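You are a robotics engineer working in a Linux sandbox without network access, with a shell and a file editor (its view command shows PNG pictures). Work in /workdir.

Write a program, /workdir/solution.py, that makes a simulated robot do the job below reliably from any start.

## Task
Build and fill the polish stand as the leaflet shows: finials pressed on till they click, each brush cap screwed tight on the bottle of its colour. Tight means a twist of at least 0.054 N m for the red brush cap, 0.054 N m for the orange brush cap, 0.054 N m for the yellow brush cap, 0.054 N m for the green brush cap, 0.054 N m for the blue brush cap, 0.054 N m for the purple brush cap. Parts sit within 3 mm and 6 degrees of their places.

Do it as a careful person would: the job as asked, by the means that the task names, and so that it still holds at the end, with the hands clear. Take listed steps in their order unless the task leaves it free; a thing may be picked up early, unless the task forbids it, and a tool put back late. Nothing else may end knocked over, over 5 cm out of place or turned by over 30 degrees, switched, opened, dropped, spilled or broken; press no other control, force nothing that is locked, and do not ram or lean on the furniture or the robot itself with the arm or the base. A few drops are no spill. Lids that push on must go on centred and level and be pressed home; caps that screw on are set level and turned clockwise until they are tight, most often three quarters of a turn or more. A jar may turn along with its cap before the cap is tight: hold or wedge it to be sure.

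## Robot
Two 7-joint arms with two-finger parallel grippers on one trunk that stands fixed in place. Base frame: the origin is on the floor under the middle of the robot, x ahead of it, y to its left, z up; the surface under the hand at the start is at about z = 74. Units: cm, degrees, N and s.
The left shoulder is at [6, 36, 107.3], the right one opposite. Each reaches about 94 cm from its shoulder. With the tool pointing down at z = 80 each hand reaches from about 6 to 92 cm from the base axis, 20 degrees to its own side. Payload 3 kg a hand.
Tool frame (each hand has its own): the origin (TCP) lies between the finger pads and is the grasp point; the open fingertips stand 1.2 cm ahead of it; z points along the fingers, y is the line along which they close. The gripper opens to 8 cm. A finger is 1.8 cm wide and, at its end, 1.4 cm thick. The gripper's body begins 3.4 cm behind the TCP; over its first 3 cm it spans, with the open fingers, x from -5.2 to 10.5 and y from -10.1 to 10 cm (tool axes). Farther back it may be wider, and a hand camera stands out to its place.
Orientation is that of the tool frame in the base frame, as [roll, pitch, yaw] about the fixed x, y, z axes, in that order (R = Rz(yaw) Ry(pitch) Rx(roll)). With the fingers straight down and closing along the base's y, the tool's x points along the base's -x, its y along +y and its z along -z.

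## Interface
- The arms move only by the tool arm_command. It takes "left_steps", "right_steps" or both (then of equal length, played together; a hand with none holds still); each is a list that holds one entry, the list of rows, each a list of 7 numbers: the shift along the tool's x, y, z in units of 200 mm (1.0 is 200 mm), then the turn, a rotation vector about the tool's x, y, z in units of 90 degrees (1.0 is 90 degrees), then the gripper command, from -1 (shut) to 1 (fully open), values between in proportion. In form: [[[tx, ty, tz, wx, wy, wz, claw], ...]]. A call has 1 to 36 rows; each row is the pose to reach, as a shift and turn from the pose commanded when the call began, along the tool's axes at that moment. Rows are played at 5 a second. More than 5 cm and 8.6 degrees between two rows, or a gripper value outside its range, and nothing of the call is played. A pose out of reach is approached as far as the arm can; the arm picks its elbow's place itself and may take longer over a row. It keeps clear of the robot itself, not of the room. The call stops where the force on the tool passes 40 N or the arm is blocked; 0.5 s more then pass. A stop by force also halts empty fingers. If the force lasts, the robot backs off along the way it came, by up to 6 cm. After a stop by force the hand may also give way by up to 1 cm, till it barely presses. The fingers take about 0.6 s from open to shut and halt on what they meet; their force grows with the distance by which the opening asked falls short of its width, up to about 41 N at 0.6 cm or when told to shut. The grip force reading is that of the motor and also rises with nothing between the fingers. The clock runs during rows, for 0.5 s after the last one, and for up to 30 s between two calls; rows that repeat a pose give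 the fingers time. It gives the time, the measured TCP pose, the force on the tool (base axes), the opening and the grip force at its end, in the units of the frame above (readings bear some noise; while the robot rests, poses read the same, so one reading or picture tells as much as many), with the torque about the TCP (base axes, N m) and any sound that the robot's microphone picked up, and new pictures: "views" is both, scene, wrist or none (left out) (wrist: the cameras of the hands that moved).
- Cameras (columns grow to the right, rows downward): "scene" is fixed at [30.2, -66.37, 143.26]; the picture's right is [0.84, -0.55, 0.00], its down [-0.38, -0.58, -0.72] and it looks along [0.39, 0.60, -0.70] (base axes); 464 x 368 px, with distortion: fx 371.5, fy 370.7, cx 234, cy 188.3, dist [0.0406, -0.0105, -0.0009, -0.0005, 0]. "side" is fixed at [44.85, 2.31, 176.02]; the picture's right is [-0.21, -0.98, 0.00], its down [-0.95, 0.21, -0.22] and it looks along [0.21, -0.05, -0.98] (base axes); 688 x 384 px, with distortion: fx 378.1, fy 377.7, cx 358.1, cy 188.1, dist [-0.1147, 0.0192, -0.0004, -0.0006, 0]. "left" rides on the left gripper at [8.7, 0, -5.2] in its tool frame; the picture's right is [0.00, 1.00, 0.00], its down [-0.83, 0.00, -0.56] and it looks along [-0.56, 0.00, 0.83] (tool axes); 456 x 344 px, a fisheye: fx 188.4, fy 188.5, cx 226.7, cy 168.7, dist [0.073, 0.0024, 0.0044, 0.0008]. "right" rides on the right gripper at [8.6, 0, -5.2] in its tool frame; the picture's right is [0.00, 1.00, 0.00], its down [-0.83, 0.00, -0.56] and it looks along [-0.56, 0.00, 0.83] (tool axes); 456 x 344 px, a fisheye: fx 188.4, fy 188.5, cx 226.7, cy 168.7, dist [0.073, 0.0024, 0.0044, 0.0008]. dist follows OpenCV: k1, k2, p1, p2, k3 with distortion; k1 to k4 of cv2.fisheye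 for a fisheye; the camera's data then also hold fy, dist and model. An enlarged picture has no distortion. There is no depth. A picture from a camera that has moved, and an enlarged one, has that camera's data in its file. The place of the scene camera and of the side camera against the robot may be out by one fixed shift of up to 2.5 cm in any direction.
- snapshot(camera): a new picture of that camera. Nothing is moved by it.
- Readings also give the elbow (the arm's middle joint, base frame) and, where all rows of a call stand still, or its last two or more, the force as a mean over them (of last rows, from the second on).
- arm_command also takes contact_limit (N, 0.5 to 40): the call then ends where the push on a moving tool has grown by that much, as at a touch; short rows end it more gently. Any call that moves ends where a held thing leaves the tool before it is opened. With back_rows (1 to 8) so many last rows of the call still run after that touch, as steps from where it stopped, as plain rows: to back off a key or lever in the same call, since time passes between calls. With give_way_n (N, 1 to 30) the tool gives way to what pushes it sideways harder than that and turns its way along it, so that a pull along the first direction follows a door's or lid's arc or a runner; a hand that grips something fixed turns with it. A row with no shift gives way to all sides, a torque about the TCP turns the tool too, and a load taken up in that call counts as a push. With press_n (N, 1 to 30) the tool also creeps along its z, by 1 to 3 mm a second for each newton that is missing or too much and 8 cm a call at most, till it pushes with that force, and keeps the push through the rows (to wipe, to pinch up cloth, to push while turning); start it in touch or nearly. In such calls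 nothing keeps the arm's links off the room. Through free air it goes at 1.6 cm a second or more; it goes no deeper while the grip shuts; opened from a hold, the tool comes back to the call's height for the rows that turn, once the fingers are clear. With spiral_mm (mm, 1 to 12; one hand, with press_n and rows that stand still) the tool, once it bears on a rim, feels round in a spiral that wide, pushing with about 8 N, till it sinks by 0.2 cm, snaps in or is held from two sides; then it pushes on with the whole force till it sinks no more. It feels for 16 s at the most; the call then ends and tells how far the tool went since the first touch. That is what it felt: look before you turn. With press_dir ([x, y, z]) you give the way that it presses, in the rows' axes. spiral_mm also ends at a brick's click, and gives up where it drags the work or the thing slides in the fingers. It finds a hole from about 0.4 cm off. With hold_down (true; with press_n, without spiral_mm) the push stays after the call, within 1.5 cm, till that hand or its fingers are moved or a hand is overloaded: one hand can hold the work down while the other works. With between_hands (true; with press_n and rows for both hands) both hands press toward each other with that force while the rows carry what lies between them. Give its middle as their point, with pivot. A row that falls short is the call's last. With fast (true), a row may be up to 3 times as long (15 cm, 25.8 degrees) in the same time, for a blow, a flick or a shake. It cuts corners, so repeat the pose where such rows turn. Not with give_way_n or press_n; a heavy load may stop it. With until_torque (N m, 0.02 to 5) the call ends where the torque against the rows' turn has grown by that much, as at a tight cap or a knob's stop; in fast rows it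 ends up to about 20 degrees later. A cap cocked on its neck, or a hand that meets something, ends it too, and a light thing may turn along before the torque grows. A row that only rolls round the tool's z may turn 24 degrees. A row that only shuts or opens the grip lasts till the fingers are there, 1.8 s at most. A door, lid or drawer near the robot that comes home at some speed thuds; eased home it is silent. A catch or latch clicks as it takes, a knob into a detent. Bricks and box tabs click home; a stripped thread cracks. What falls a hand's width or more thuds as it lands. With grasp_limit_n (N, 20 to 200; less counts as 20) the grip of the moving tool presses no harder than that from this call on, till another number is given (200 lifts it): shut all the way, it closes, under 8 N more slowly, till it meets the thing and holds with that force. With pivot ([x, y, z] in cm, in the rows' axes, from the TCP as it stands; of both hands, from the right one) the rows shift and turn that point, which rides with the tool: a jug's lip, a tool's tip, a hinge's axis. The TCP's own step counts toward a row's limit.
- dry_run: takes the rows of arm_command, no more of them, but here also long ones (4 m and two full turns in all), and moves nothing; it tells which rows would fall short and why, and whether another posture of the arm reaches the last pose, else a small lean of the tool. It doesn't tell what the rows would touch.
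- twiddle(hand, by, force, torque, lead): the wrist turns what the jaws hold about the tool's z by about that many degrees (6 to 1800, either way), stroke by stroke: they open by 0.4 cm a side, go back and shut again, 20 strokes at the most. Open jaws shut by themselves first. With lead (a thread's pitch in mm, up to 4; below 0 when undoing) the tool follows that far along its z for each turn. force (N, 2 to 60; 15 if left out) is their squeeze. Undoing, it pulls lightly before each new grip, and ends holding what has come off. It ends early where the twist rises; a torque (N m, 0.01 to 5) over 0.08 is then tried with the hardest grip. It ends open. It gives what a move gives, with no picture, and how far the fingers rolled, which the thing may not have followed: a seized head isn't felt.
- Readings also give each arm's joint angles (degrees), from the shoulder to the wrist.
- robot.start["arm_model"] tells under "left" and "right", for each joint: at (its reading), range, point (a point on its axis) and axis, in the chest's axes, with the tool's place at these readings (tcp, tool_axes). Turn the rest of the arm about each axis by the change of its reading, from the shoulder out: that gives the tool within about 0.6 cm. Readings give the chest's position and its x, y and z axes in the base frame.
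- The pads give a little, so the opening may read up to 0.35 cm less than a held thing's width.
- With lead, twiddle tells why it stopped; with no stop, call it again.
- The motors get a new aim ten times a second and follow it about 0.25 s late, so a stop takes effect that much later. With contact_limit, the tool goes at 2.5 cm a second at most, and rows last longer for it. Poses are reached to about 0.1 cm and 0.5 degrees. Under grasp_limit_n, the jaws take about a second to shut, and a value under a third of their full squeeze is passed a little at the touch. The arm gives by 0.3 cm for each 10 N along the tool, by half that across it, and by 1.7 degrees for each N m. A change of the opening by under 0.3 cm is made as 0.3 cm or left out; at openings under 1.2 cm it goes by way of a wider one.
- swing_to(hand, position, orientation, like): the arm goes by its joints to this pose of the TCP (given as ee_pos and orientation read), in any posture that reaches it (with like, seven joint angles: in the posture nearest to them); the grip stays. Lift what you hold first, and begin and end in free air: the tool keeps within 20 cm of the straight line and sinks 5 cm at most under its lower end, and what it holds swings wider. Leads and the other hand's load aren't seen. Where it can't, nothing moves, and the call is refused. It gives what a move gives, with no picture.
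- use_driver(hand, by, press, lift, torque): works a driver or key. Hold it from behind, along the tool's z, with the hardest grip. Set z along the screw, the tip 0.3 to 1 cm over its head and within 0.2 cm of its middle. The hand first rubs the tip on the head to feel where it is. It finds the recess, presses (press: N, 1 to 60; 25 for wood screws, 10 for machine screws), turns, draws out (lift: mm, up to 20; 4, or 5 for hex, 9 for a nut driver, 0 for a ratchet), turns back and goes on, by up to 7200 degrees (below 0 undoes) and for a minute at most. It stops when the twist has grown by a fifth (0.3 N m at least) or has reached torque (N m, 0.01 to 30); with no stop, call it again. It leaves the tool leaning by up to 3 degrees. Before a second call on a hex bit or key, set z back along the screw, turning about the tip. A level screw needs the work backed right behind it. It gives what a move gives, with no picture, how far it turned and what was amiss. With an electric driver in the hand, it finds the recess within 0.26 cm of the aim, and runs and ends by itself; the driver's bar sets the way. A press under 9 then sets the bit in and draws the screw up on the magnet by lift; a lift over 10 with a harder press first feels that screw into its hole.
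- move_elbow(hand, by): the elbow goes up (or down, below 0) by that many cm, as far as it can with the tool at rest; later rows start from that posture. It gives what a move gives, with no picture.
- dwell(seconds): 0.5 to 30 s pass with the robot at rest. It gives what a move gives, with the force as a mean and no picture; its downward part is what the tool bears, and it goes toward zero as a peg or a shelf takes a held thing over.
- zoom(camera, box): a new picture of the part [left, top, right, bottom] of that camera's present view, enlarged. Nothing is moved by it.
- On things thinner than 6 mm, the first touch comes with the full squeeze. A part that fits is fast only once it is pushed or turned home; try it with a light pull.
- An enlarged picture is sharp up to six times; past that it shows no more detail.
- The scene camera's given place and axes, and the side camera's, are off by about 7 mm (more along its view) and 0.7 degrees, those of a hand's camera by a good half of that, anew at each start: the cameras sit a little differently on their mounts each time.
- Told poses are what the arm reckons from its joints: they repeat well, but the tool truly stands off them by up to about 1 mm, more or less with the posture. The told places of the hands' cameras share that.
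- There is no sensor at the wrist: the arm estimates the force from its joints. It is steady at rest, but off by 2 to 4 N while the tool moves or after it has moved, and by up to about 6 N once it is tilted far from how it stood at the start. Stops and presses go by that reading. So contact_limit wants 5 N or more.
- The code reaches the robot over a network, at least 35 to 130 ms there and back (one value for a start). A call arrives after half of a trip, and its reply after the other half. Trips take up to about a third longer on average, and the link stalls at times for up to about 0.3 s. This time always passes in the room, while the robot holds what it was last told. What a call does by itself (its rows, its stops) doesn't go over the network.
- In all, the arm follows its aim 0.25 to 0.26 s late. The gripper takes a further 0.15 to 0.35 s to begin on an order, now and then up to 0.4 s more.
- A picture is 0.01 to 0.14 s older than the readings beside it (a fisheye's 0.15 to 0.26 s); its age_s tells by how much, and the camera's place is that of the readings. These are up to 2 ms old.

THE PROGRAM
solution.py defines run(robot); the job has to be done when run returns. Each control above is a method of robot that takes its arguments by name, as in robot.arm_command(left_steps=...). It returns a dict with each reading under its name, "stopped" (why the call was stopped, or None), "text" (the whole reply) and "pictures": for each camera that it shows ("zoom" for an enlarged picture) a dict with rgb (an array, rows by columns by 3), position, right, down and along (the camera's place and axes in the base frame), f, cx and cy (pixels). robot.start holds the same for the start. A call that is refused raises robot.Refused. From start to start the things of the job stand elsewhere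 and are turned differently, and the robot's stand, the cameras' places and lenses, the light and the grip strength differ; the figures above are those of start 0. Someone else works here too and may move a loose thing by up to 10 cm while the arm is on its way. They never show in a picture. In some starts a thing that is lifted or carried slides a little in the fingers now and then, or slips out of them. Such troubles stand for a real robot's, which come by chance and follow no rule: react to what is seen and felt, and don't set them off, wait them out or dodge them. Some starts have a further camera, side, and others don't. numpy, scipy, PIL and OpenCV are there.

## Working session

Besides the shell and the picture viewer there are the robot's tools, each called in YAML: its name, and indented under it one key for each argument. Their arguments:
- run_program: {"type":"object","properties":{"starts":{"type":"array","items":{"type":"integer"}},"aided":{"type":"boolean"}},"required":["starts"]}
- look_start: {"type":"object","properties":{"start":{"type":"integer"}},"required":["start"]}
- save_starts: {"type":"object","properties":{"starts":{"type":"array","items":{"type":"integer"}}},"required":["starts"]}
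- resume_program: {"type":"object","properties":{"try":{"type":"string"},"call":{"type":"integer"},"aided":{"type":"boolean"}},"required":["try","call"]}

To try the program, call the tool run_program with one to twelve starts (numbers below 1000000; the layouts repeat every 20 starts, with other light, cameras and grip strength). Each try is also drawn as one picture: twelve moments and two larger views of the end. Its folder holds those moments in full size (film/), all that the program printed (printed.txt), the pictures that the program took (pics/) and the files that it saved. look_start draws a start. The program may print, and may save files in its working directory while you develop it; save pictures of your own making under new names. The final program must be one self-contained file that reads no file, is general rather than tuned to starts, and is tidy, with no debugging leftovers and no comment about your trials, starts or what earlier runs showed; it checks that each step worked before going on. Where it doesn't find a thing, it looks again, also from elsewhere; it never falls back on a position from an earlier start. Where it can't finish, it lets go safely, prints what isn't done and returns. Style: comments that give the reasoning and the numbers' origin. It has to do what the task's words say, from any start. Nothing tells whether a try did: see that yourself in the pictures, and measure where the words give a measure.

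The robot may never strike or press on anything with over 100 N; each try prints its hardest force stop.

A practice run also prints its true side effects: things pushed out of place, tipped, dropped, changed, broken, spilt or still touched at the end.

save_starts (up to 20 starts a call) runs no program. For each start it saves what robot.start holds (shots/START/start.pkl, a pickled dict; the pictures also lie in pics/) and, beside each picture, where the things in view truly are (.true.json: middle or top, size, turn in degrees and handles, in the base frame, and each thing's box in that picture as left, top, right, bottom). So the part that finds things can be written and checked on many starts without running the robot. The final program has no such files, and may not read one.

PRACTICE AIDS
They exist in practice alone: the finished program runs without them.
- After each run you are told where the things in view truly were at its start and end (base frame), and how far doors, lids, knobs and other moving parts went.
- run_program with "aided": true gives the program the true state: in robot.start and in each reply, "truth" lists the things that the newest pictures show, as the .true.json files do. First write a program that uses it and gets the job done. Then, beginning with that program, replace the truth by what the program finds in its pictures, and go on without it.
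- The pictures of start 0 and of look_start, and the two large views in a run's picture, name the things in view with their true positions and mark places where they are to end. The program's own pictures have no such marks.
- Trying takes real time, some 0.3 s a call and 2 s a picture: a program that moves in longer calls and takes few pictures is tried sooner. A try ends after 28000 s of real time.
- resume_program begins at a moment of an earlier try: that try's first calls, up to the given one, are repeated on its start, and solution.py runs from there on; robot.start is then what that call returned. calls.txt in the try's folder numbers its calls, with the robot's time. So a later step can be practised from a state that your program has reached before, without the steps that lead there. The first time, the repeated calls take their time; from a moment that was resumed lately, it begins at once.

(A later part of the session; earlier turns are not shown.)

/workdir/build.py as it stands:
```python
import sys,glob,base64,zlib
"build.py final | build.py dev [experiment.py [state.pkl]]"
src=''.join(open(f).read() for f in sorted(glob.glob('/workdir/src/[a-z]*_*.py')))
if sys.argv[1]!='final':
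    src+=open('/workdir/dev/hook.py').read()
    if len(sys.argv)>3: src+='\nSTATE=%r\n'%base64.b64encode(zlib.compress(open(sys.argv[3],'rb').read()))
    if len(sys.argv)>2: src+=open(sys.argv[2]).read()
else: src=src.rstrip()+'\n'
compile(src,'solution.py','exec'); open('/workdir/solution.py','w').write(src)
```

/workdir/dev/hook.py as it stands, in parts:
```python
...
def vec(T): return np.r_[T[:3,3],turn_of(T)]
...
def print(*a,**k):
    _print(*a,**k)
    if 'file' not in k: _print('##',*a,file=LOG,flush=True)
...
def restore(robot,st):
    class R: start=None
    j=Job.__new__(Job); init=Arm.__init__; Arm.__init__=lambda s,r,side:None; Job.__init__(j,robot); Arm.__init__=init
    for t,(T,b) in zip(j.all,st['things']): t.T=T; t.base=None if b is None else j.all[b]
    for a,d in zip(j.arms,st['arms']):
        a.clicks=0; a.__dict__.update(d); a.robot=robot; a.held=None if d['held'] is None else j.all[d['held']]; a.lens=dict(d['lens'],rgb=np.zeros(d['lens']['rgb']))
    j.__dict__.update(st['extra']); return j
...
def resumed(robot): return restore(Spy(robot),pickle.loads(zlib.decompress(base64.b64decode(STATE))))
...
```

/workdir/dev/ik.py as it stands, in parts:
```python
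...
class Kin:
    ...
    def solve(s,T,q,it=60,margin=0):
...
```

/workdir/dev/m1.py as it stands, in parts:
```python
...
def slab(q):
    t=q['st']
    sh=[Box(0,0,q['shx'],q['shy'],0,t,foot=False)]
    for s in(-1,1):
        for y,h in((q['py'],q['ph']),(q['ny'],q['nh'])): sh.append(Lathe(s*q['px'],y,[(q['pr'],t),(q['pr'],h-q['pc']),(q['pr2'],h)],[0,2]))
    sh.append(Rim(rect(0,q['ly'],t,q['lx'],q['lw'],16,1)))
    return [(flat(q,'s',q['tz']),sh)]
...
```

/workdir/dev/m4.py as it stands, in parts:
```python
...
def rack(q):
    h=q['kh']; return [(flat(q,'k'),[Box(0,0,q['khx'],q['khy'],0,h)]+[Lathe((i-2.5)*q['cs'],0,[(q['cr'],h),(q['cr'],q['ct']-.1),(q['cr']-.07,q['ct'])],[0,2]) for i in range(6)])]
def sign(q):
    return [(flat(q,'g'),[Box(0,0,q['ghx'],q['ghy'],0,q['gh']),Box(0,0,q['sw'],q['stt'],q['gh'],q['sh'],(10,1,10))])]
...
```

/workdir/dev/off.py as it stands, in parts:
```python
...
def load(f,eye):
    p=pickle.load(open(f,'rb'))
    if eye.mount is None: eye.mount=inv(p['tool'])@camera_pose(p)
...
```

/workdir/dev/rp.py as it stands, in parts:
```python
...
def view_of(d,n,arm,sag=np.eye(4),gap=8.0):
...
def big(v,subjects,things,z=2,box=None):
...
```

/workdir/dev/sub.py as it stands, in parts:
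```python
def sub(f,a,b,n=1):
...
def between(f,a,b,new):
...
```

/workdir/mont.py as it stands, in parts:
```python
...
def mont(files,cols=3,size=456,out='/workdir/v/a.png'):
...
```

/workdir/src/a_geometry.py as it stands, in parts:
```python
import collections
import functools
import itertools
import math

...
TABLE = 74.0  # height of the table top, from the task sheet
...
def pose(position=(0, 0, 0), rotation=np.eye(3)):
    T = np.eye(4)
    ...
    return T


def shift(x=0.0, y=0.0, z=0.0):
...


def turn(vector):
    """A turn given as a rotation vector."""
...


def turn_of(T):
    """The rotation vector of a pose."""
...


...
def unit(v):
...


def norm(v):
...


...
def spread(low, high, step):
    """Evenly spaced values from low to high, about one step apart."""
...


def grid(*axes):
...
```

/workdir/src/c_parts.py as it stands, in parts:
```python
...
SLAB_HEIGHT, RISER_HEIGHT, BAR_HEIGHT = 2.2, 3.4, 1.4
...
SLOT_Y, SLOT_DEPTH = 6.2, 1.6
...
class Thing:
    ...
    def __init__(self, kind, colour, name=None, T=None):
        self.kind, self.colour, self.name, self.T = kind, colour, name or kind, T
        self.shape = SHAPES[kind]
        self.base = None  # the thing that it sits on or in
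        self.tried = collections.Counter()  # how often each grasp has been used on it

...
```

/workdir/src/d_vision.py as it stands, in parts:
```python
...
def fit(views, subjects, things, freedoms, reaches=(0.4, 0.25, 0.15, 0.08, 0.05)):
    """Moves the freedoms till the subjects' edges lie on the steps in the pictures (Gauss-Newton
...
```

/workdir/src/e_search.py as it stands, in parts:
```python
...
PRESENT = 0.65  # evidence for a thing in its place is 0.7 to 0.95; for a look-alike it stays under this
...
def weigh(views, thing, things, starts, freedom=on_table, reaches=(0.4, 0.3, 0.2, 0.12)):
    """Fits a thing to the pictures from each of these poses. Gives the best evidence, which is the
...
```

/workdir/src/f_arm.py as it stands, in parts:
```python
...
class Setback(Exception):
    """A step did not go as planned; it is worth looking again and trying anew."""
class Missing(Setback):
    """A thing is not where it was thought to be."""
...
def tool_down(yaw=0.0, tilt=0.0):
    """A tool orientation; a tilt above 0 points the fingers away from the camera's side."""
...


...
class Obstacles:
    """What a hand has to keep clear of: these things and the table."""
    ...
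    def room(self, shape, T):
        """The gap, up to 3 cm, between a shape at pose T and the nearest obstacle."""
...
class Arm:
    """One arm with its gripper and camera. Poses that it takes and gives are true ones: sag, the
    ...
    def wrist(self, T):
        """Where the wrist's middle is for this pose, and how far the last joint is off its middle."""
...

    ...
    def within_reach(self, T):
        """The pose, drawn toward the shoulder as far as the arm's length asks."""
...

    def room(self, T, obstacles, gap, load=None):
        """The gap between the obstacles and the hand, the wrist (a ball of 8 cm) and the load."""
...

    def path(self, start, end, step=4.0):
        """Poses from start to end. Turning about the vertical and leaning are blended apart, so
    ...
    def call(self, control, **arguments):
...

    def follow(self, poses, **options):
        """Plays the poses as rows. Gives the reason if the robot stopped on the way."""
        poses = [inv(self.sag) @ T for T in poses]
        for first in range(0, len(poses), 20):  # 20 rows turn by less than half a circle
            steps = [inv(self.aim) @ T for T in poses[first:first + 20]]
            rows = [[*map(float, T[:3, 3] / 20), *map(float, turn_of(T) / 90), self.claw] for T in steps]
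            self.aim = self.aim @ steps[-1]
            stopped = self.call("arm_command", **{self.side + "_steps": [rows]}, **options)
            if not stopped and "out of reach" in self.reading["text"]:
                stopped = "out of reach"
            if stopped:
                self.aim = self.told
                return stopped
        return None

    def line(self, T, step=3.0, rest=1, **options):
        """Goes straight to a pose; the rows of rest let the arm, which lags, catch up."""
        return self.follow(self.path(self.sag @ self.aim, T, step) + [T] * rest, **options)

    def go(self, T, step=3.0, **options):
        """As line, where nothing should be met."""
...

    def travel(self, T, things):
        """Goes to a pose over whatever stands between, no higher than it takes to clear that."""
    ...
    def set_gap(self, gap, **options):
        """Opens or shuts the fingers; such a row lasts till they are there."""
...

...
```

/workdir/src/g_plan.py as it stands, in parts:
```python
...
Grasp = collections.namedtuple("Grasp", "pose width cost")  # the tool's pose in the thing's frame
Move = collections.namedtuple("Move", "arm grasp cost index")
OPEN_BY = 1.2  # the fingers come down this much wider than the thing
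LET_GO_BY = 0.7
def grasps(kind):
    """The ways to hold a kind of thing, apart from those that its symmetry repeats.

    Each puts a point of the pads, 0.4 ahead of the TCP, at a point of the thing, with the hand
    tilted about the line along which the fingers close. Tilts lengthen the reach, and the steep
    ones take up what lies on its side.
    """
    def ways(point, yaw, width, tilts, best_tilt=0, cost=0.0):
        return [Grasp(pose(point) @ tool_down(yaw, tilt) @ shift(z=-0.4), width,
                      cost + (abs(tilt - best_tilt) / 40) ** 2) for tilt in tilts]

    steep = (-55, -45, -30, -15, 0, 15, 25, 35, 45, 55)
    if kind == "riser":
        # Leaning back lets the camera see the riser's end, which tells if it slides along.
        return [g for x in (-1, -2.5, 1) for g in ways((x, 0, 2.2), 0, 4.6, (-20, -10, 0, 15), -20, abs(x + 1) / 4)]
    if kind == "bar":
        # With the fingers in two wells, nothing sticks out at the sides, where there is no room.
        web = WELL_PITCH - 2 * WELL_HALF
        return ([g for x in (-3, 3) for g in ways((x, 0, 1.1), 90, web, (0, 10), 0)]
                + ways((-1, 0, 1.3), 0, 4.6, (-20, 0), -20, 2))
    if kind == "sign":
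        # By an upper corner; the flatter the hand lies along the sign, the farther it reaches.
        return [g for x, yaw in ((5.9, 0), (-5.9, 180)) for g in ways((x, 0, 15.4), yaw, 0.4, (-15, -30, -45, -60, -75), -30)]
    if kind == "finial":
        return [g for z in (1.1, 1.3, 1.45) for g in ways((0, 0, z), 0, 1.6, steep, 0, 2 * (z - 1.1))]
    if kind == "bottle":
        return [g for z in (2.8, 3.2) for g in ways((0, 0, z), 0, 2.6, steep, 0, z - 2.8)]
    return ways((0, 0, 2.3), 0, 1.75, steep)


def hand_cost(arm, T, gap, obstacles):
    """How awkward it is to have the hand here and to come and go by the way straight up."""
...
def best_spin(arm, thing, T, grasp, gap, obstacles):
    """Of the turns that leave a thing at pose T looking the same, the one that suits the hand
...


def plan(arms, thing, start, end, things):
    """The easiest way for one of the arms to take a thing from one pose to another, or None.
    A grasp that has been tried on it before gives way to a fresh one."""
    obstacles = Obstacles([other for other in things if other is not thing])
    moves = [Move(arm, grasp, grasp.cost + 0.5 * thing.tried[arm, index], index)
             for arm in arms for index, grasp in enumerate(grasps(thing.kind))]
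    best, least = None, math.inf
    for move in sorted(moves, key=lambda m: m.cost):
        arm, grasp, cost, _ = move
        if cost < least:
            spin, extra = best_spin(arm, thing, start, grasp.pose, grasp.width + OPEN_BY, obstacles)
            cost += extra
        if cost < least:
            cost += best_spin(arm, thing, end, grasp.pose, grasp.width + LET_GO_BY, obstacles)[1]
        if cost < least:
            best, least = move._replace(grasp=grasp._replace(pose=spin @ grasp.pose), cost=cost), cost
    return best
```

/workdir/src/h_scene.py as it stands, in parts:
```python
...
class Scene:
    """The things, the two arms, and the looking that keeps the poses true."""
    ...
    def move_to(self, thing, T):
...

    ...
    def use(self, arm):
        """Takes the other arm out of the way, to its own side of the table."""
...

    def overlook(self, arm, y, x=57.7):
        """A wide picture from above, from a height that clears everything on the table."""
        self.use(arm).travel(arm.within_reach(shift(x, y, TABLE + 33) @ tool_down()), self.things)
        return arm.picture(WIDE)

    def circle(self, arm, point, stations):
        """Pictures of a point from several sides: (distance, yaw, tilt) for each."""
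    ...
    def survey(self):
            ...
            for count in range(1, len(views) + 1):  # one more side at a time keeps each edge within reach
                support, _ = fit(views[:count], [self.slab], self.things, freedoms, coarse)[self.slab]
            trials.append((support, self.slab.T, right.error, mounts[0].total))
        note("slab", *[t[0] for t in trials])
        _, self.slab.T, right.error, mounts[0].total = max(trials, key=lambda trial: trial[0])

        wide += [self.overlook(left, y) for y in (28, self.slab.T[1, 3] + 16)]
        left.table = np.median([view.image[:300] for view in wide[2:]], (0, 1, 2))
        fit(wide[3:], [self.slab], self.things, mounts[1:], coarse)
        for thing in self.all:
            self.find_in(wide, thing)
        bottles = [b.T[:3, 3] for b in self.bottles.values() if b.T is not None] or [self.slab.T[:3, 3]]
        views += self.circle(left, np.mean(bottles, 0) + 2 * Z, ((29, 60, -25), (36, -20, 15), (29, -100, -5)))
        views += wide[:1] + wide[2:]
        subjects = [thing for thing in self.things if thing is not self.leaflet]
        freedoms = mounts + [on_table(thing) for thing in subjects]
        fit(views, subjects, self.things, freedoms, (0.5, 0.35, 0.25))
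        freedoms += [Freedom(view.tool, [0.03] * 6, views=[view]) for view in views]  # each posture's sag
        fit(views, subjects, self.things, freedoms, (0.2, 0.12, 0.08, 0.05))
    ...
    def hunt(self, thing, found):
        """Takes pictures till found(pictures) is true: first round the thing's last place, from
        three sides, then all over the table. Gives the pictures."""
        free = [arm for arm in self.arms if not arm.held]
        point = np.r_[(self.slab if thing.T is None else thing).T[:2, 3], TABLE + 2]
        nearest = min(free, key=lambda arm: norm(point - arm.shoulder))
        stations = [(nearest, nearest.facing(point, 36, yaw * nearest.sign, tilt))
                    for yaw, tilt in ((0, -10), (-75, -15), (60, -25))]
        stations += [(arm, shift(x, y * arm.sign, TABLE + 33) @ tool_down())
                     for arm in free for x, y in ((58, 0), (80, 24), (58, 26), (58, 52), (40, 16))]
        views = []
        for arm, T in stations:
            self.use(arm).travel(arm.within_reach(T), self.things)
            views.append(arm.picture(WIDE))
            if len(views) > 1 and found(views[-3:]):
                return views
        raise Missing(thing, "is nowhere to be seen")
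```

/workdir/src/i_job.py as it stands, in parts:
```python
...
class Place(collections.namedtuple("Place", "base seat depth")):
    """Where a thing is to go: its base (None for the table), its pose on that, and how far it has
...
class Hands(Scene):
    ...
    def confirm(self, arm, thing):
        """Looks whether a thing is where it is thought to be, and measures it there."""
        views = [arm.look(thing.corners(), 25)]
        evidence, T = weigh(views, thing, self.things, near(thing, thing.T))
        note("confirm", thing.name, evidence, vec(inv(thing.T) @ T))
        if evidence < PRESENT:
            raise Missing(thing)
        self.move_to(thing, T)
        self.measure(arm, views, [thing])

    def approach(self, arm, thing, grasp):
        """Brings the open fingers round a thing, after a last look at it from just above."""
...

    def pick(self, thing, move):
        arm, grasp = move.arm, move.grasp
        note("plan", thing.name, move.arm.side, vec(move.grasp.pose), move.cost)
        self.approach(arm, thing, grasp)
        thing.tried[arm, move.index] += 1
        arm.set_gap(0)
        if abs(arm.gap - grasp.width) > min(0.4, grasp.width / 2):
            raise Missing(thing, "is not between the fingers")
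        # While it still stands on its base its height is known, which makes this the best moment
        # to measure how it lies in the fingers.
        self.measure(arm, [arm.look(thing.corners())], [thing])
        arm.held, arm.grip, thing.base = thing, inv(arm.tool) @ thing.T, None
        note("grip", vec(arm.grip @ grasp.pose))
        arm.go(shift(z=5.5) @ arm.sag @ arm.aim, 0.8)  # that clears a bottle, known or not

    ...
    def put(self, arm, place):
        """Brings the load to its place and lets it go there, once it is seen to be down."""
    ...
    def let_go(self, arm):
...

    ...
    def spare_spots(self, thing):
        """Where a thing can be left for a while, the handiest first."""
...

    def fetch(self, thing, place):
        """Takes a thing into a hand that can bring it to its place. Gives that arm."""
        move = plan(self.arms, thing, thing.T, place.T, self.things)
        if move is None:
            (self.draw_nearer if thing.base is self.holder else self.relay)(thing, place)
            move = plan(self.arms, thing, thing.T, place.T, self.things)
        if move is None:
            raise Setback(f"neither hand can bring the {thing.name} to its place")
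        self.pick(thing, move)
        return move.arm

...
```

View /workdir/runs/027_start48/film.png

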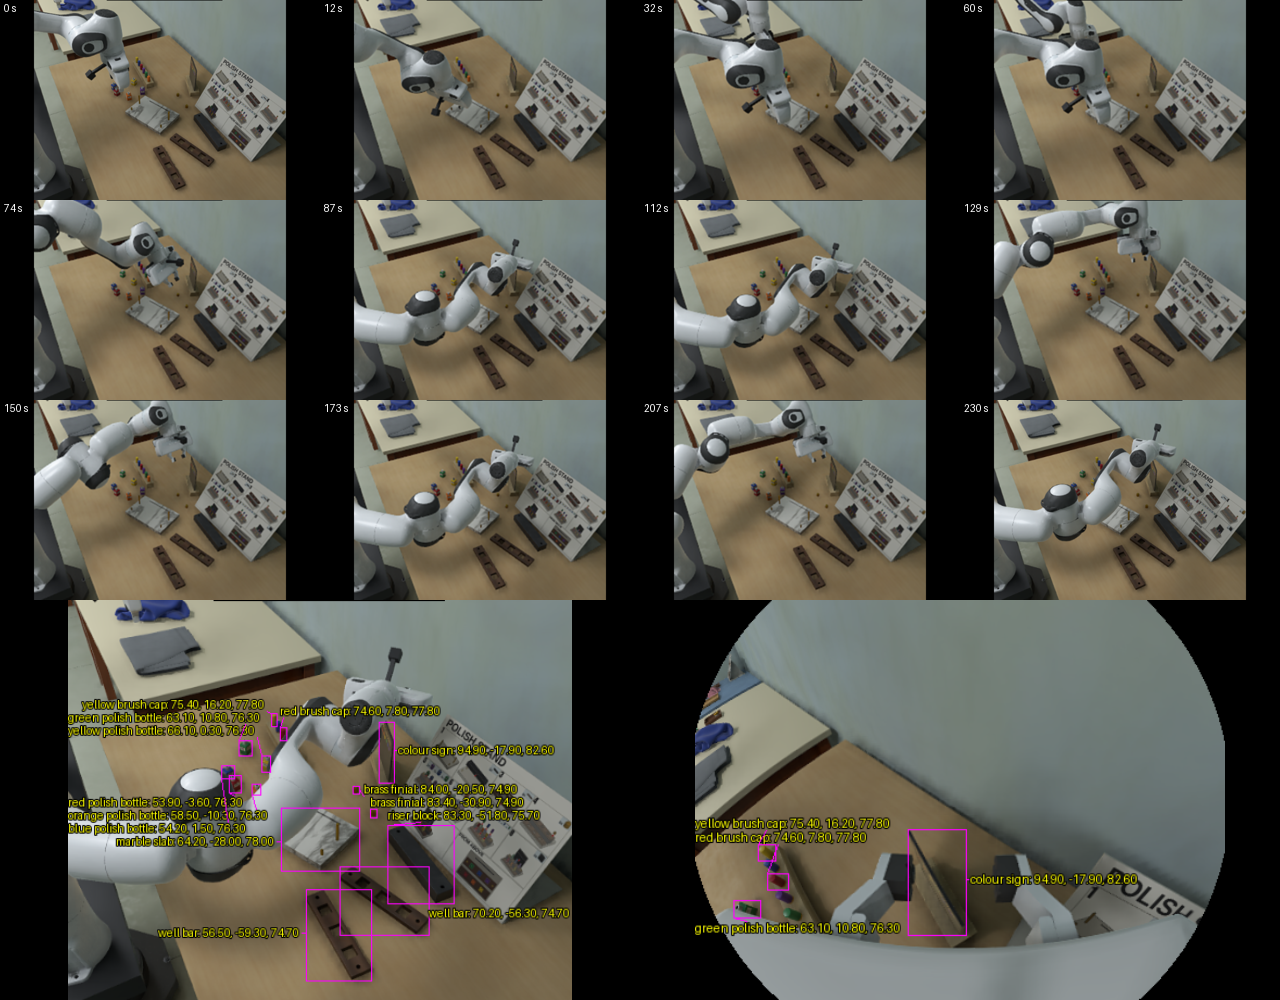

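```bash
cd /workdir && cat > /tmp/a.py <<'E'
import pickle,cv2,numpy as np,sys
sys.path.insert(0,'/workdir')
from mont import mont
ims=[]
for i in (0,8,10,13,17,2):
    s=pickle.load(open(f'shots/{i}/start.pkl','rb')); p=s['pictures']['scene']
    im=cv2.resize(np.ascontiguousarray(p['rgb'][:,:,::-1]),None,fx=2,fy=2,interpolation=cv2.INTER_CUBIC)
    Rm=np.array([p['right'],p['down'],p['along']]); K=np.array([[p['f'],0,p['cx']],[0,p.get('fy',p['f']),p['cy']],[0,0,1]])
    for x,c in ((100,(0,0,255)),(110,(0,255,0)),(120,(255,0,0))):
        P=np.array([[x,y,74.] for y in range(-60,80,4)]); L=(P-p['position'])@Rm.T
        uv=cv2.projectPoints(L,np.zeros(3),np.zeros(3),K,np.array(p.get('dist',[0]*5),float))[0][:,0]*2
        for u in uv: cv2.circle(im,tuple(int(a) for a in u),2,c,-1)
    cv2.putText(im,str(i),(4,30),0,1,(255,255,255),2); ims.append(im)
mont(ims,3,600)
E
python3 /tmp/a.py; cat mont.py
cat > dev/y1.py <<'E'
def run(robot):
    j=resumed(robot); a=j.right; r=a.robot.r
    def dry(poses):
        steps=[inv(a.aim)@T for T in poses]
        rows=[[*map(float,T[:3,3]/20),*map(float,turn_of(T)/90),1.0] for T in steps]
        t=time.time(); out=r.dry_run(right_steps=[rows]); print(time.time()-t,{k:v for k,v in out.items() if k!='pictures'})
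    T=pose([92.2,-23.7,94.4],Rotation.from_euler('xyz',[180,-74,36],degrees=True).as_matrix())
    P=a.path(a.aim,T,12); print(len(P))
    dry(P[::3]+P[-1:]); dry(P[:6:2]); dry([shift(x=90)@a.aim]); dry([T@turn(180*Z)])
E
python3 build.py dev dev/y1.py runs/027_start48/st_survey.pkl
```

```text
import sys,cv2,numpy as np
def mont(files,cols=3,size=456,out='/workdir/v/a.png'):
    ims=[]
    for f in files:
        im=cv2.imread(f) if isinstance(f,str) else f
        s=size/max(im.shape[:2]); im=cv2.resize(im,None,fx=s,fy=s,interpolation=cv2.INTER_AREA if s<1 else cv2.INTER_CUBIC)
        ims.append(im)
    H=max(i.shape[0] for i in ims); W=max(i.shape[1] for i in ims)
    ims=[cv2.copyMakeBorder(i,0,H-i.shape[0],0,W-i.shape[1],0) for i in ims]
    while len(ims)%cols: ims.append(np.zeros_like(ims[0]))
    cv2.imwrite(out,np.vstack([np.hstack(ims[i:i+cols]) for i in range(0,len(ims),cols)]))
if __name__=='__main__':
    mont(sys.argv[3:],int(sys.argv[1]),int(sys.argv[2]))
```

View /workdir/v/a.png

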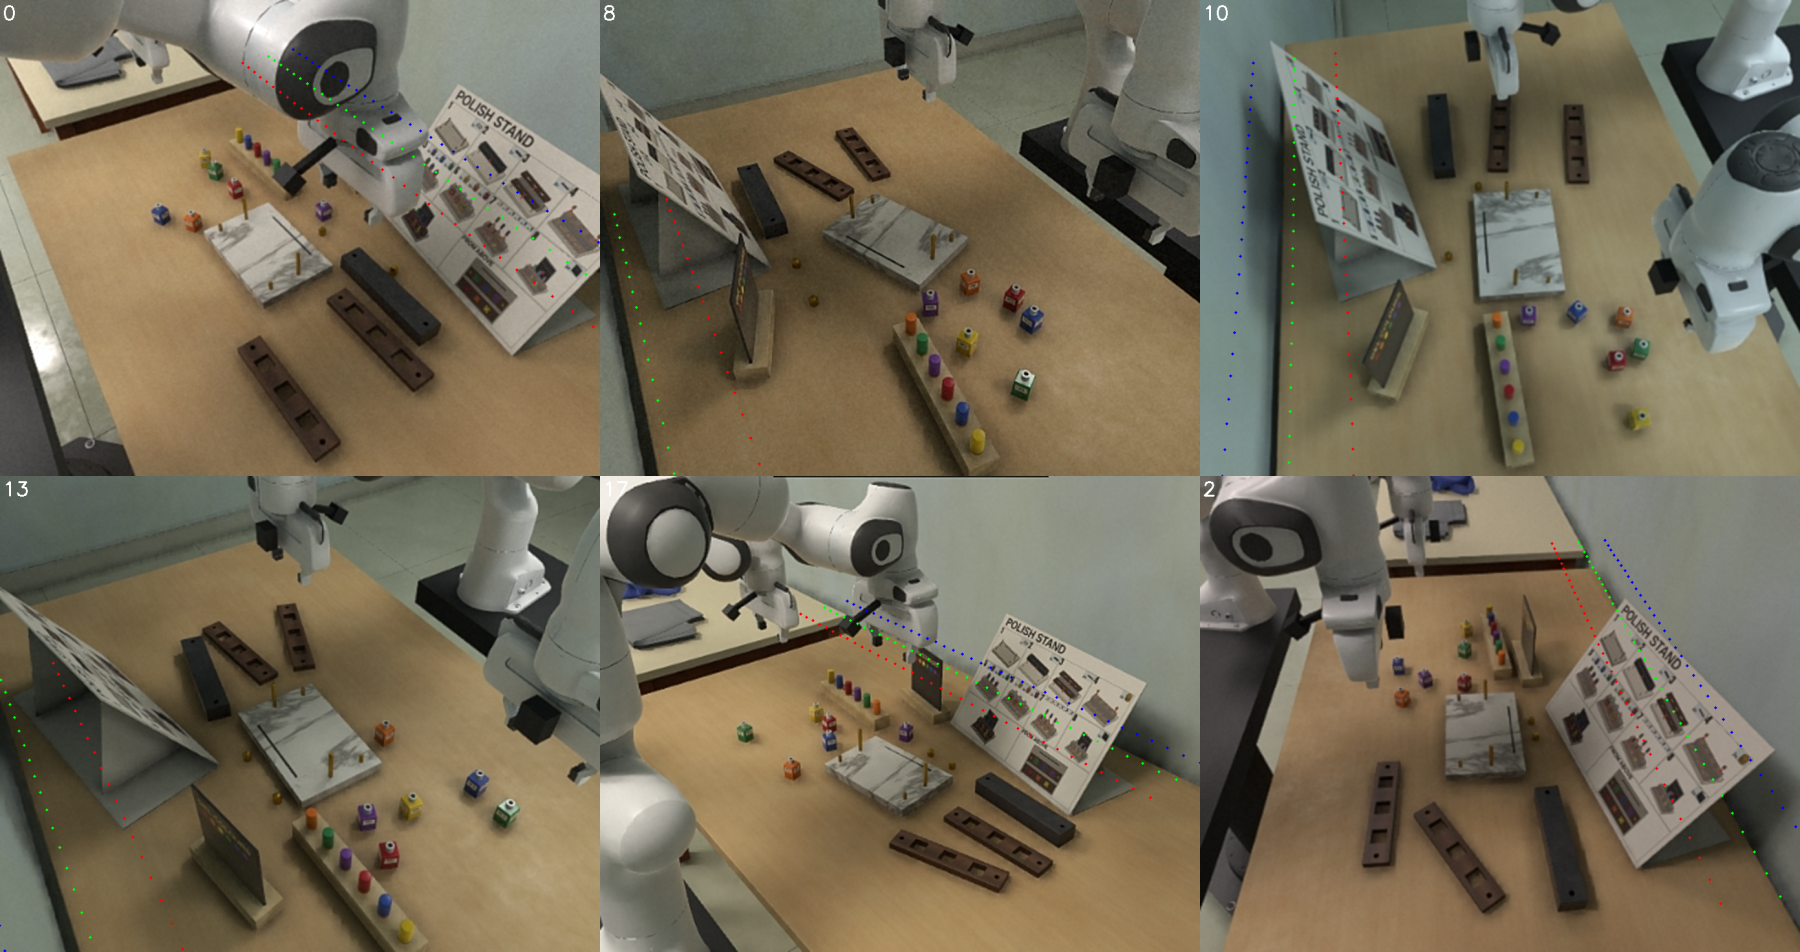

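resume_program:
  try: "027_start48"
  call: 25

```text
start 48: the program ran to its end; ended at 60 s after 4 calls; force stops 0; side effects: none; picture: runs/028_start48/film.png
truly, at the start (base frame, cm): marble slab middle [64.2, -28.0, 78.0], turned -66.0 degrees; riser block middle [83.3, -51.8, 75.7], turned -93.0 degrees; well bar middle [56.5, -59.3, 74.7], turned -92.0 degrees; well bar middle [70.2, -56.3, 74.7], turned -71.0 degrees; colour sign middle [94.9, -17.9, 82.6], turned -111.0 degrees; red polish bottle middle [53.9, -3.6, 76.3], turned -67.0 degrees; orange polish bottle middle [58.5, -10.3, 76.3], turned -98.0 degrees; yellow polish bottle middle [66.1, 0.3, 76.3], turned -61.0 degrees; green polish bottle middle [63.1, 10.8, 76.3], turned -57.0 degrees; blue polish bottle middle [54.2, 1.5, 76.3], turned -77.0 degrees; purple polish bottle middle [67.2, -9.4, 76.3], turned -113.0 degrees; brass finial middle [84.0, -20.5, 74.9], turned -97.0 degrees; brass finial middle [83.4, -30.9, 74.9], turned -110.0 degrees; red brush cap middle [74.6, 7.8, 77.8], turned -95.0 degrees; orange brush cap middle [73.5, -4.8, 77.8], turned -95.0 degrees; yellow brush cap middle [75.4, 16.2, 77.8], turned -95.0 degrees
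truly, at the end (base frame, cm): marble slab middle [64.2, -28.0, 78.0], turned -66.0 degrees; riser block middle [83.3, -51.8, 75.7], turned -93.0 degrees; well bar middle [56.5, -59.3, 74.7], turned -92.0 degrees; well bar middle [70.2, -56.3, 74.7], turned -71.0 degrees; colour sign middle [94.9, -17.9, 82.6], turned -111.0 degrees; red polish bottle middle [53.9, -3.6, 76.3], turned -67.0 degrees; orange polish bottle middle [58.5, -10.3, 76.3], turned -98.0 degrees; yellow polish bottle middle [66.1, 0.3, 76.3], turned -61.0 degrees; green polish bottle middle [63.1, 10.8, 76.3], turned -57.0 degrees; blue polish bottle middle [54.2, 1.5, 76.3], turned -77.0 degrees; purple polish bottle middle [67.2, -9.4, 76.3], turned -113.0 degrees; brass finial middle [84.0, -20.5, 74.9], turned -97.0 degrees; brass finial middle [83.4, -30.9, 74.9], turned -110.0 degrees; red brush cap middle [74.6, 7.8, 77.8], turned -95.0 degrees; orange brush cap middle [73.5, -4.8, 77.8], turned -95.0 degrees; yellow brush cap middle [75.4, 16.2, 77.8], turned -95.0 degrees
37
0.2887852191925049 {'stopped': None, 'text': 'every row is in reach', 'every row is in reach': ''}
0.10743999481201172 {'stopped': None, 'text': 'every row is in reach', 'every row is in reach': ''}
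0.6876652240753174 {'stopped': None, 'text': 'right hand would fall short: row 1 (row 1: the arm is stretched; short by 53.6 cm and 0.0 degrees; no clear posture reaches the last pose from here)', 'right hand would fall short': 'row 1 (row 1: the arm is stretched; short by 53.6 cm and 0.0 degrees; no clear posture reaches the last pose from here)'}
0.10196185111999512 {'stopped': None, 'text': 'every row is in reach', 'every row is in reach': ''}
```

```bash
cd /workdir && cat > /tmp/e.py <<'E'
exec(open('/workdir/dev/sub.py').read())
sub('src/a_geometry.py','import functools\n','import functools\nimport heapq\n')
between('src/f_arm.py','    def follow(self, poses','    def line(self','''    def rows(self, poses):
        """The poses as the robot wants them: steps from the present aim in its own units."""
        steps = [inv(self.sag @ self.aim) @ T for T in poses]
        return {self.side + "_steps": [[[*map(float, T[:3, 3] / 20), *map(float, turn_of(T) / 90), self.claw]
                                        for T in steps]]}

    def can_reach(self, poses):
        """Asks the robot whether it could go through these poses. Where the tool comes into line
        with the forearm, the joints' stops depend on the way there, which strain knows nothing of."""
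        way = []
        for start, end in zip([self.sag @ self.aim] + poses, poses):
            way += [self.within_reach(P) for P in self.path(start, end, 8)[3:-1:4]] + [end]
        try:
            return "fall short" not in self.robot.dry_run(**self.rows(way))["text"]
        except self.robot.Refused:
            return False

    def follow(self, poses, **options):
        """Plays the poses as rows. Gives the reason if the robot stopped on the way."""
        for first in range(0, len(poses), 20):  # 20 rows turn by less than half a circle
            part = poses[first:first + 20]
            rows, self.aim = self.rows(part), inv(self.sag) @ part[-1]
            stopped = self.call("arm_command", **rows, **options)
            if not stopped and "out of reach" in self.reading["text"]:
                stopped = "out of reach"
            if stopped:
                self.aim = self.told
                return stopped
        return None

''')
between('src/g_plan.py','def plan(arms',None,'''def moves(arms, thing, start, end, things):
    """The ways for the arms to take a thing from one pose to another, the easiest first. A grasp
    that has been tried on it before gives way to a fresh one."""
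    obstacles = Obstacles([other for other in things if other is not thing])
    ends = ((start, OPEN_BY), (end, LET_GO_BY))
    queue = [(grasp.cost + 0.5 * thing.tried[arm, index], index, arm.side, arm, grasp, [])
             for arm in arms for index, grasp in enumerate(grasps(thing.kind))]
    heapq.heapify(queue)
    while queue:  # costs only grow, so the two ends need be weighed only for the front runner
        cost, index, side, arm, grasp, spins = heapq.heappop(queue)
        if len(spins) == len(ends):
            tools = [T @ spin @ grasp.pose for (T, _), spin in zip(ends, spins)]
            yield Move(arm, grasp._replace(pose=spins[0] @ grasp.pose), cost, index, tools)
        else:
            T, opening = ends[len(spins)]
            spin, extra = best_spin(arm, thing, T, grasp.pose, grasp.width + opening, obstacles)
            if extra < math.inf:
                heapq.heappush(queue, (cost + extra, index, side, arm, grasp, spins + [spin]))

''')
sub('src/g_plan.py','"arm grasp cost index")','"arm grasp cost index tools")  # tools: the poses at both ends')
sub('src/g_plan.py','''        return [g for x, yaw in ((5.9, 0), (-5.9, 180)) for g in ways((x, 0, 15.4), yaw, 0.4, (-15, -30, -45, -60, -75), -30)]
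''','''        # With the camera on top, it sees the slot.
        return [g for x, yaw in ((5.9, 0), (-5.9, 180))
                for g in ways((x, 0, 15.4), yaw, 0.4, (-15, -30, -45, -60, -75), -30)]
''')
between('src/i_job.py','    def fetch(self',None,'''    def feasible(self, arm, tools):
        """Whether the arm gets to these poses, coming from above and leaving that way."""
        if all(T[2, 2] < -0.85 for T in tools):  # within 30 degrees of upright, strain is right
            return True
        return self.use(arm).can_reach([shift(z=z) @ T for T in tools for z in (6, 0, 6)])

    def plan(self, thing, start, end, things=None):
        """The easiest move that takes a thing from one pose to another, or None."""
        options = moves(self.arms, thing, start, end, things or self.things)
        return next((move for move in options if self.feasible(move.arm, move.tools)), None)

    def fetch(self, thing, place):
        """Takes a thing into a hand that can bring it to its place. Gives that arm."""
        move = self.plan(thing, thing.T, place.T)
        if move is None:
            (self.draw_nearer if thing.base is self.holder else self.relay)(thing, place)
            move = self.plan(thing, thing.T, place.T)
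        if move is None:
            raise Setback(f"neither hand can bring the {thing.name} to its place")
        self.pick(thing, move)
        return move.arm

    def relay(self, thing, place):
        """Hands a thing on by way of a spot that both arms reach."""
        options = []
        for spot in self.spare_spots(thing)[:8]:
            first = self.plan(thing, thing.T, spot.T)
            second = first and self.plan(thing, spot.T, place.T)
            if second:
                options.append((first.cost + second.cost, first, spot))
        if options:
            _, move, spot = min(options, key=lambda option: option[0])
            note("relay", thing.name, move.arm.side, vec(spot.seat))
            self.pick(thing, move)
            self.put(move.arm, spot)

    def nearer_poses(self, sign, place):
        """Poses of the sign from which a hand can take it to its place, the best first. They keep
        within 4 cm and 24 degrees of where it first stood; the task allows the holder 5 and 30."""
        sign.home = sign.T if sign.home is None else sign.home
        others = [thing for thing in self.things if thing not in (sign, self.holder)]
        obstacles, options = Obstacles(others), []
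        for arm, (pull, angle) in itertools.product(self.arms, grid(spread(0, 4, 2), spread(-24, 24, 6))):
            way = unit((arm.shoulder - sign.home[:3, 3]) * (1, 1, 0))
            end = pose(pull * way) @ sign.home @ turn(angle * Z)
            if obstacles.room(self.holder.shape, shift(z=1) @ end) > 0.5:
                move = next(moves([arm], sign, end, place.T, others), None)
                if move:
                    options.append((move.cost + (pull / 4) ** 2 + (angle / 24) ** 2, end))
        for _, end in sorted(options, key=lambda option: option[0]):
            if self.plan(sign, end, place.T, others):
                yield end

    def askew_grasp(self, sign, end):
        """The arm that can shut its fingers on the sign least askew and bring it to a pose, its
        tool pose to begin with, and the grasp that it then has. None if there is none."""
        everything = Obstacles(self.things)
        others = Obstacles([thing for thing in self.things if thing not in (sign, self.holder)])
        for skew, arm, grasp, roll in itertools.product(sorted(range(-48, 49, 4), key=abs), self.arms,
                                                        grasps("sign"), (180, 0)):
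            held = grasp.pose @ turn(roll * Z)
            point = pose((sign.T @ held)[:3, 3])
            askew = point @ turn(skew * Z) @ inv(point) @ sign.T
            tools = [askew @ held, end @ held]
            if (abs(skew) >= 8 * sign.tried[arm, "askew"]
                    and hand_cost(arm, tools[0], 4, everything) + hand_cost(arm, tools[1], 2, others) < math.inf
                    and others.room(self.holder.shape, shift(z=1) @ askew) > 0.5 and self.feasible(arm, tools)):
                note("draw", arm.side, vec(held), skew, vec(inv(sign.T) @ end))
                return arm, tools[0], held
        return None

    def draw_nearer(self, sign, place):
        """The fingers have to lie along the sign's faces, which leaves a far sign out of reach.
        Fingers that come at it askew do reach it: they turn it with its light holder as they shut,
        and then draw both nearer."""
        for end in itertools.islice(self.nearer_poses(sign, place), 8):
            found = self.askew_grasp(sign, end)
            if found:
                arm, tool, held = found
                sign.tried[arm, "askew"] += 1
                self.approach(arm, sign, Grasp(inv(sign.T) @ tool, 4 - OPEN_BY, 0))
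                for gap in (2.0, 1.6, 1.3, 0):  # by steps, so that the holder slides and does not rock
                    arm.set_gap(gap)
                self.move_to(self.holder, arm.tool @ inv(held) @ inv(sign.T) @ self.holder.T)
                for T in arm.path(arm.tool, end @ held, 1.0):
                    arm.go(T, 0.25, rest=0)
                self.move_to(self.holder, end @ inv(sign.T) @ self.holder.T)
                return self.let_go(arm)

''')
sub('src/i_job.py','''        self.approach(arm, thing, grasp)
        thing.tried[arm, move.index] += 1
''','''        thing.tried[arm, move.index] += 1
        self.approach(arm, thing, grasp)
''')
sub('src/i_job.py','''        if evidence < PRESENT:
            raise Missing(thing)
        self.move_to''','''        if evidence < PRESENT:
            thing.tried.clear()  # no grasp is to blame
            raise Missing(thing)
        self.move_to''')
sub('src/c_parts.py','''        self.tried =''','''        self.home = None  # where it stood before it was shifted on purpose
        self.tried =''')
sub('src/h_scene.py','''    def overlook(self, arm, y, x=57.7):
        """A wide picture from above, from a height that clears everything on the table."""
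        self.use(arm).travel(arm.within_reach(shift(x, y, TABLE + 33) @ tool_down()), self.things)
''','''    def overlook(self, arm, y, x=57.7, tilt=0):
        """A wide picture from above, from a height that clears everything on the table."""
        self.use(arm).travel(arm.within_reach(shift(x, y, TABLE + 33) @ tool_down(0, tilt)), self.things)
''')
sub('src/h_scene.py','''        fit(wide[3:], [self.slab], self.things, mounts[1:], coarse)
''','''        fit(wide[3:], [self.slab], self.things, mounts[1:], coarse)
        wide.append(self.overlook(left, 0, 68, 25))  # the back of the table, for what stands tall
''')
sub('src/h_scene.py','''        stations += [(arm, shift(x, y * arm.sign, TABLE + 33) @ tool_down())
                     for arm in free for x, y in ((58, 0), (80, 24), (58, 26), (58, 52), (40, 16))]
''','''        stations += [(arm, shift(x, y * arm.sign, TABLE + 33) @ tool_down(0, tilt)) for arm in free
                     for x, y, tilt in ((58, 0, 0), (70, 8, 25), (76, 28, 0), (58, 26, 0), (58, 52, 0), (40, 16, 0))]
''')
E
python3 /tmp/e.py && cat > /tmp/a.py <<'E'
exec(open('/workdir/dev/rp.py').read())
note=lambda *a: print('  >',*a)
Arm.can_reach=lambda s,p: True
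Scene.use=lambda s,a:a
for d,fix in (('48',None),('50',None),('40',(93,7.6,-100)),('53',None)):
    j=restore(None,pickle.load(open(f'runs/027_start{d}/st_survey.pkl','rb')))
    if fix: j.holder.T=shift(fix[0],fix[1],74)@turn(fix[2]*Z); j.sign.T=j.holder.T@shift(z=.4); j.sign.base=j.holder
    place=Place(j.slab, shift(0, SLOT_Y, SLAB_HEIGHT - SLOT_DEPTH), SLOT_DEPTH)
    t=time.time(); print(d,vec(j.sign.T),j.plan(j.sign,j.sign.T,place.T))
    for end in itertools.islice(j.nearer_poses(j.sign,place),3):
        m=j.plan(j.sign,end,place.T,[t for t in j.things if t is not j.holder]); print(vec(end),m.arm.side,m.index,round(m.cost,2)); j.askew_grasp(j.sign,end)
    print(time.time()-t)
E
python3 /tmp/a.py
```

```text
48 [  94.91  -17.87   74.4    -0.     -0.   -110.97] None
[  92.95  -18.27   74.4    -0.     -0.   -122.97] right 3 5.71
  > draw right [   6.18    0.     15.68 -166.3    -0.     68.88] -24 [  1.07  -1.69  -0.    -0.     0.   -12.  ]
[  90.99  -18.67   74.4    -0.     -0.   -116.97] right 3 5.21
  > draw right [   6.18    0.     15.68 -166.3    -0.     68.88] -24 [ 2.15 -3.37 -0.   -0.    0.   -6.  ]
[  90.99  -18.67   74.4    -0.     -0.   -110.97] right 3 5.74
  > draw right [   6.18    0.     15.68 -166.3    -0.     68.88] -24 [ 2.15 -3.37 -0.   -0.    0.   -0.  ]
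1.052617073059082
50 [  91.67   19.66   74.4     0.      0.   -117.06] None
0.23389959335327148
40 [  93.     7.6   74.4   -0.    -0.  -100. ] None
0.05048060417175293
53 [ 90.29   0.4   74.4    0.     0.   -78.42] None
[ 88.45   1.18  74.4    0.     0.   -72.42] left 9 6.4
  > draw left [ -6.25   0.    15.6    0.   120.    -0.  ] 8 [-1.13 -1.65 -0.   -0.   -0.    6.  ]
[ 88.45   1.18  74.4    0.     0.   -66.42] left 9 6.25
  > draw left [ -6.25   0.    15.6    0.   120.    -0.  ] 8 [-1.13 -1.65 -0.   -0.   -0.   12.  ]
[ 90.29   0.4   74.4    0.     0.   -66.42] left 9 6.59
  > draw left [ -6.25   0.    15.6    0.   120.    -0.  ] 8 [ 0.  0.  0. -0. -0. 12.]
0.5516524314880371
```

```bash
cd /workdir && cat > /tmp/a.py <<'E'
exec(open('/workdir/dev/rp.py').read()); exec(open('/workdir/dev/ik.py').read())
K={s:Kin(s) for s in('left','right')}; rng=np.random.default_rng(0)
def ik(side,T):
    k=K[side]; q0=k.at+rng.normal(size=(30,7))*[.3,.3,.5,.3,1,.5,1.5]; q0=np.clip(q0,*k.rng.T)
    q,e,P=k.solve(T,q0,50); q=q[e<.05]; P=P[e<.05]
    if not len(q): return 'none'
    m=np.minimum(q-k.rng[:,0],k.rng[:,1]-q)[:,[0,1,2,4,5,6]].min(1); b=np.argmax(np.minimum(m,.4)+P[:,3,2]/100); return np.degrees(q[b]).round().astype(int)
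for d,fix,pull,ang in (('50',None,4,-24),('50',None,4,24),('40',(93,7.6,-100),4,24),('40',(93,7.6,-100),4,-24)):
    j=restore(None,pickle.load(open(f'runs/027_start{d}/st_survey.pkl','rb')))
    if fix: j.holder.T=shift(fix[0],fix[1],74)@turn(fix[2]*Z); j.sign.T=j.holder.T@shift(z=.4); j.sign.base=j.holder
    place=Place(j.slab, shift(0, SLOT_Y, SLAB_HEIGHT - SLOT_DEPTH), SLOT_DEPTH)
    others=[t for t in j.things if t not in (j.sign,j.holder)]; ob=Obstacles(others)
    print('==',d,ang,vec(j.slab.T),vec(j.leaflet.T),vec(j.rack.T))
    for arm in j.arms:
        end=pose(pull*unit((arm.shoulder-j.sign.T[:3,3])*(1,1,0)))@j.sign.T@turn(ang*Z)
        print(arm.side,'holder room',ob.room(j.holder.shape,shift(z=1)@end))
        for i,g in enumerate(grasps('sign')):
            o=[]
            for T in (end,place.T):
                w,r=arm.wrist(T@g.pose); o.append('%.1f %4.0f room %.1f %s'%(norm(w-arm.shoulder),r,arm.room(T@g.pose,ob,1.6),ik(arm.side,T@g.pose) if norm(w-arm.shoulder)<72 else ''))
            if float(o[0].split()[0])<72: print('  ',i,' | '.join(o))
E
python3 /tmp/a.py
```

```text
== 50 -24 [ 66.68   1.46  74.     0.    -0.   -96.76] [ 87.23 -16.73  74.3  -25.01  20.74 -77.39] [ 74.37  29.18  74.     0.    -0.   -92.09]
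right holder room 1.3999999999239208
   2 71.8  146 room 3.0 [  28   78   13   35   -7   23 -188] | 58.0 -149 room 3.0 [17 38  2 95 63 44 69]
   3 71.1  153 room 3.0 [  18   84   32   38  -46    4 -170] | 57.3 -139 room 3.0 [15 40  1 95 81 54 54]
left holder room 1.3999999999239208
   0 67.7  -78 room 3.0 [  18   52   -3   66  -12   54 -118] | 71.8  -18 room 3.0 [ 38  68  -9  35  -5  84 -61]
   1 65.2  -72 room 3.0 [  20   49   -3   76  -33   44 -101] | 74.5  -17 room 3.0 
   2 63.4  -64 room 3.0 [ 22  48  -3  79 -58  42 -80] | 77.3  -18 room 3.0 
   3 62.5  -53 room 3.0 [ 21  49   1  81 -82  50 -62] | 79.8  -21 room 3.0 
   4 62.4  -41 room 3.0 [ 23  51   1  81 -98  61 -49] | 82.0  -25 room 3.0 
== 50 24 [ 66.68   1.46  74.     0.    -0.   -96.76] [ 87.23 -16.73  74.3  -25.01  20.74 -77.39] [ 74.37  29.18  74.     0.    -0.   -92.09]
right holder room 1.3999999999232529
left holder room 1.3999999999232529
== 40 24 [ 62.19  -4.99  74.     0.     0.   -88.4 ] [ 89.56 -12.02  74.3  -22.11  25.8  -96.3 ] [ 76.17  20.08  74.     0.    -0.   -87.35]
right holder room -0.7315157320603731
left holder room -0.4800261681678819
   6 71.4  155 room 3.0 [ 21  73 -34  37  64  70  96] | 58.0  156 room 3.0 [23 35  2 98 41 41 87]
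   7 70.0  147 room 3.0 [ 4 64  7 51 44 56 88] | 56.6  148 room 3.0 [22 36  1 99 64 45 67]
   8 69.4  139 room 3.0 [ 4 65  4 54 66 59 73] | 56.0  138 room 3.0 [19 37  1 99 81 54 52]
   9 69.4  130 room 3.0 [ 3 68  3 53 83 66 63] | 56.1  128 room 3.0 [17 41  0 98 94 67 42]
== 40 -24 [ 62.19  -4.99  74.     0.     0.   -88.4 ] [ 89.56 -12.02  74.3  -22.11  25.8  -96.3 ] [ 76.17  20.08  74.     0.    -0.   -87.35]
right holder room -0.38448629337095497
   1 71.4  174 room 3.0 [   5   78   50   39  -36   49 -209] | 55.8 -145 room 3.0 [ 14  31   3 103  40  45  76]
   2 69.0 -177 room 3.0 [ 47  74 -52  54  99  50 104] | 55.1 -139 room 3.0 [ 13  33   1 103  60  52  60]
   3 67.7 -161 room 3.0 [23 62  0 59 84 28 79] | 55.1 -132 room 3.0 [ 12  36  -2 102  75  64  49]
   4 67.4 -138 room 3.0 [ 22  62  -2  61 113  37  53] | 55.7 -125 room 3.0 [  7  40  -1 100  84  76  41]
left holder room 0.8151923788242073
```

```bash
cd /workdir && cat > /tmp/a.py <<'E'
exec(open('/workdir/dev/rp.py').read())
ims=[]
for d in ('40','48','50','53'):
    D=f'runs/027_start{d}'; j=restore(None,pickle.load(open(D+'/st_survey.pkl','rb')))
    vs=[view_of(D,n,j.right if n<=6 else j.left) for n in (1,2,7,8)]
    print(d,vec(j.leaflet.T))
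    others=[t for t in j.things if t is not j.leaflet]
    print([ (x,round(weigh(vs,j.leaflet,others,[j.leaflet.T@shift(x)])[0],2)) for x in range(-20,21,2)])
    ims+=[big(v,[j.leaflet],j.things,1) for v in vs]
mont(ims,4,400)
E
python3 /tmp/a.py
```

```text
40 [ 89.56 -12.02  74.3  -22.11  25.8  -96.3 ]
[(-20, np.float64(0.39)), (-18, np.float64(0.43)), (-16, np.float64(0.45)), (-14, np.float64(0.49)), (-12, np.float64(0.47)), (-10, np.float64(0.49)), (-8, np.float64(0.53)), (-6, np.float64(0.56)), (-4, np.float64(0.56)), (-2, np.float64(0.62)), (0, np.float64(0.71)), (2, np.float64(0.71)), (4, np.float64(0.69)), (6, np.float64(0.68)), (8, np.float64(0.73)), (10, np.float64(0.82)), (12, np.float64(0.77)), (14, np.float64(0.78)), (16, np.float64(0.93)), (18, np.float64(0.77)), (20, np.float64(0.75))]
48 [ 88.95 -54.12  74.3  -23.93  22.78 -85.03]
[(-20, np.float64(0.41)), (-18, np.float64(0.45)), (-16, np.float64(0.49)), (-14, np.float64(0.55)), (-12, np.float64(0.6)), (-10, np.float64(0.61)), (-8, np.float64(0.69)), (-6, np.float64(0.67)), (-4, np.float64(0.71)), (-2, np.float64(0.76)), (0, np.float64(0.92)), (2, np.float64(0.76)), (4, np.float64(0.77)), (6, np.float64(0.75)), (8, np.float64(0.73)), (10, np.float64(0.74)), (12, np.float64(0.7)), (14, np.float64(0.66)), (16, np.float64(0.58)), (18, np.float64(0.58)), (20, np.float64(0.68))]
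50 [ 87.23 -16.73  74.3  -25.01  20.74 -77.39]
[(-20, np.float64(0.48)), (-18, np.float64(0.52)), (-16, np.float64(0.55)), (-14, np.float64(0.56)), (-12, np.float64(0.57)), (-10, np.float64(0.62)), (-8, np.float64(0.66)), (-6, np.float64(0.71)), (-4, np.float64(0.7)), (-2, np.float64(0.73)), (0, np.float64(0.93)), (2, np.float64(0.78)), (4, np.float64(0.79)), (6, np.float64(0.74)), (8, np.float64(0.75)), (10, np.float64(0.73)), (12, np.float64(0.72)), (14, np.float64(0.69)), (16, np.float64(0.65)), (18, np.float64(0.62)), (20, np.float64(0.58))]
53 [ 87.56 -41.59  74.3  -25.18  20.38 -76.08]
[(-20, np.float64(0.43)), (-18, np.float64(0.47)), (-16, np.float64(0.52)), (-14, np.float64(0.51)), (-12, np.float64(0.54)), (-10, np.float64(0.56)), (-8, np.float64(0.64)), (-6, np.float64(0.67)), (-4, np.float64(0.68)), (-2, np.float64(0.68)), (0, np.float64(0.9)), (2, np.float64(0.75)), (4, np.float64(0.71)), (6, np.float64(0.7)), (8, np.float64(0.73)), (10, np.float64(0.72)), (12, np.float64(0.71)), (14, np.float64(0.73)), (16, np.float64(0.7)), (18, np.float64(0.67)), (20, np.float64(0.66))]
```

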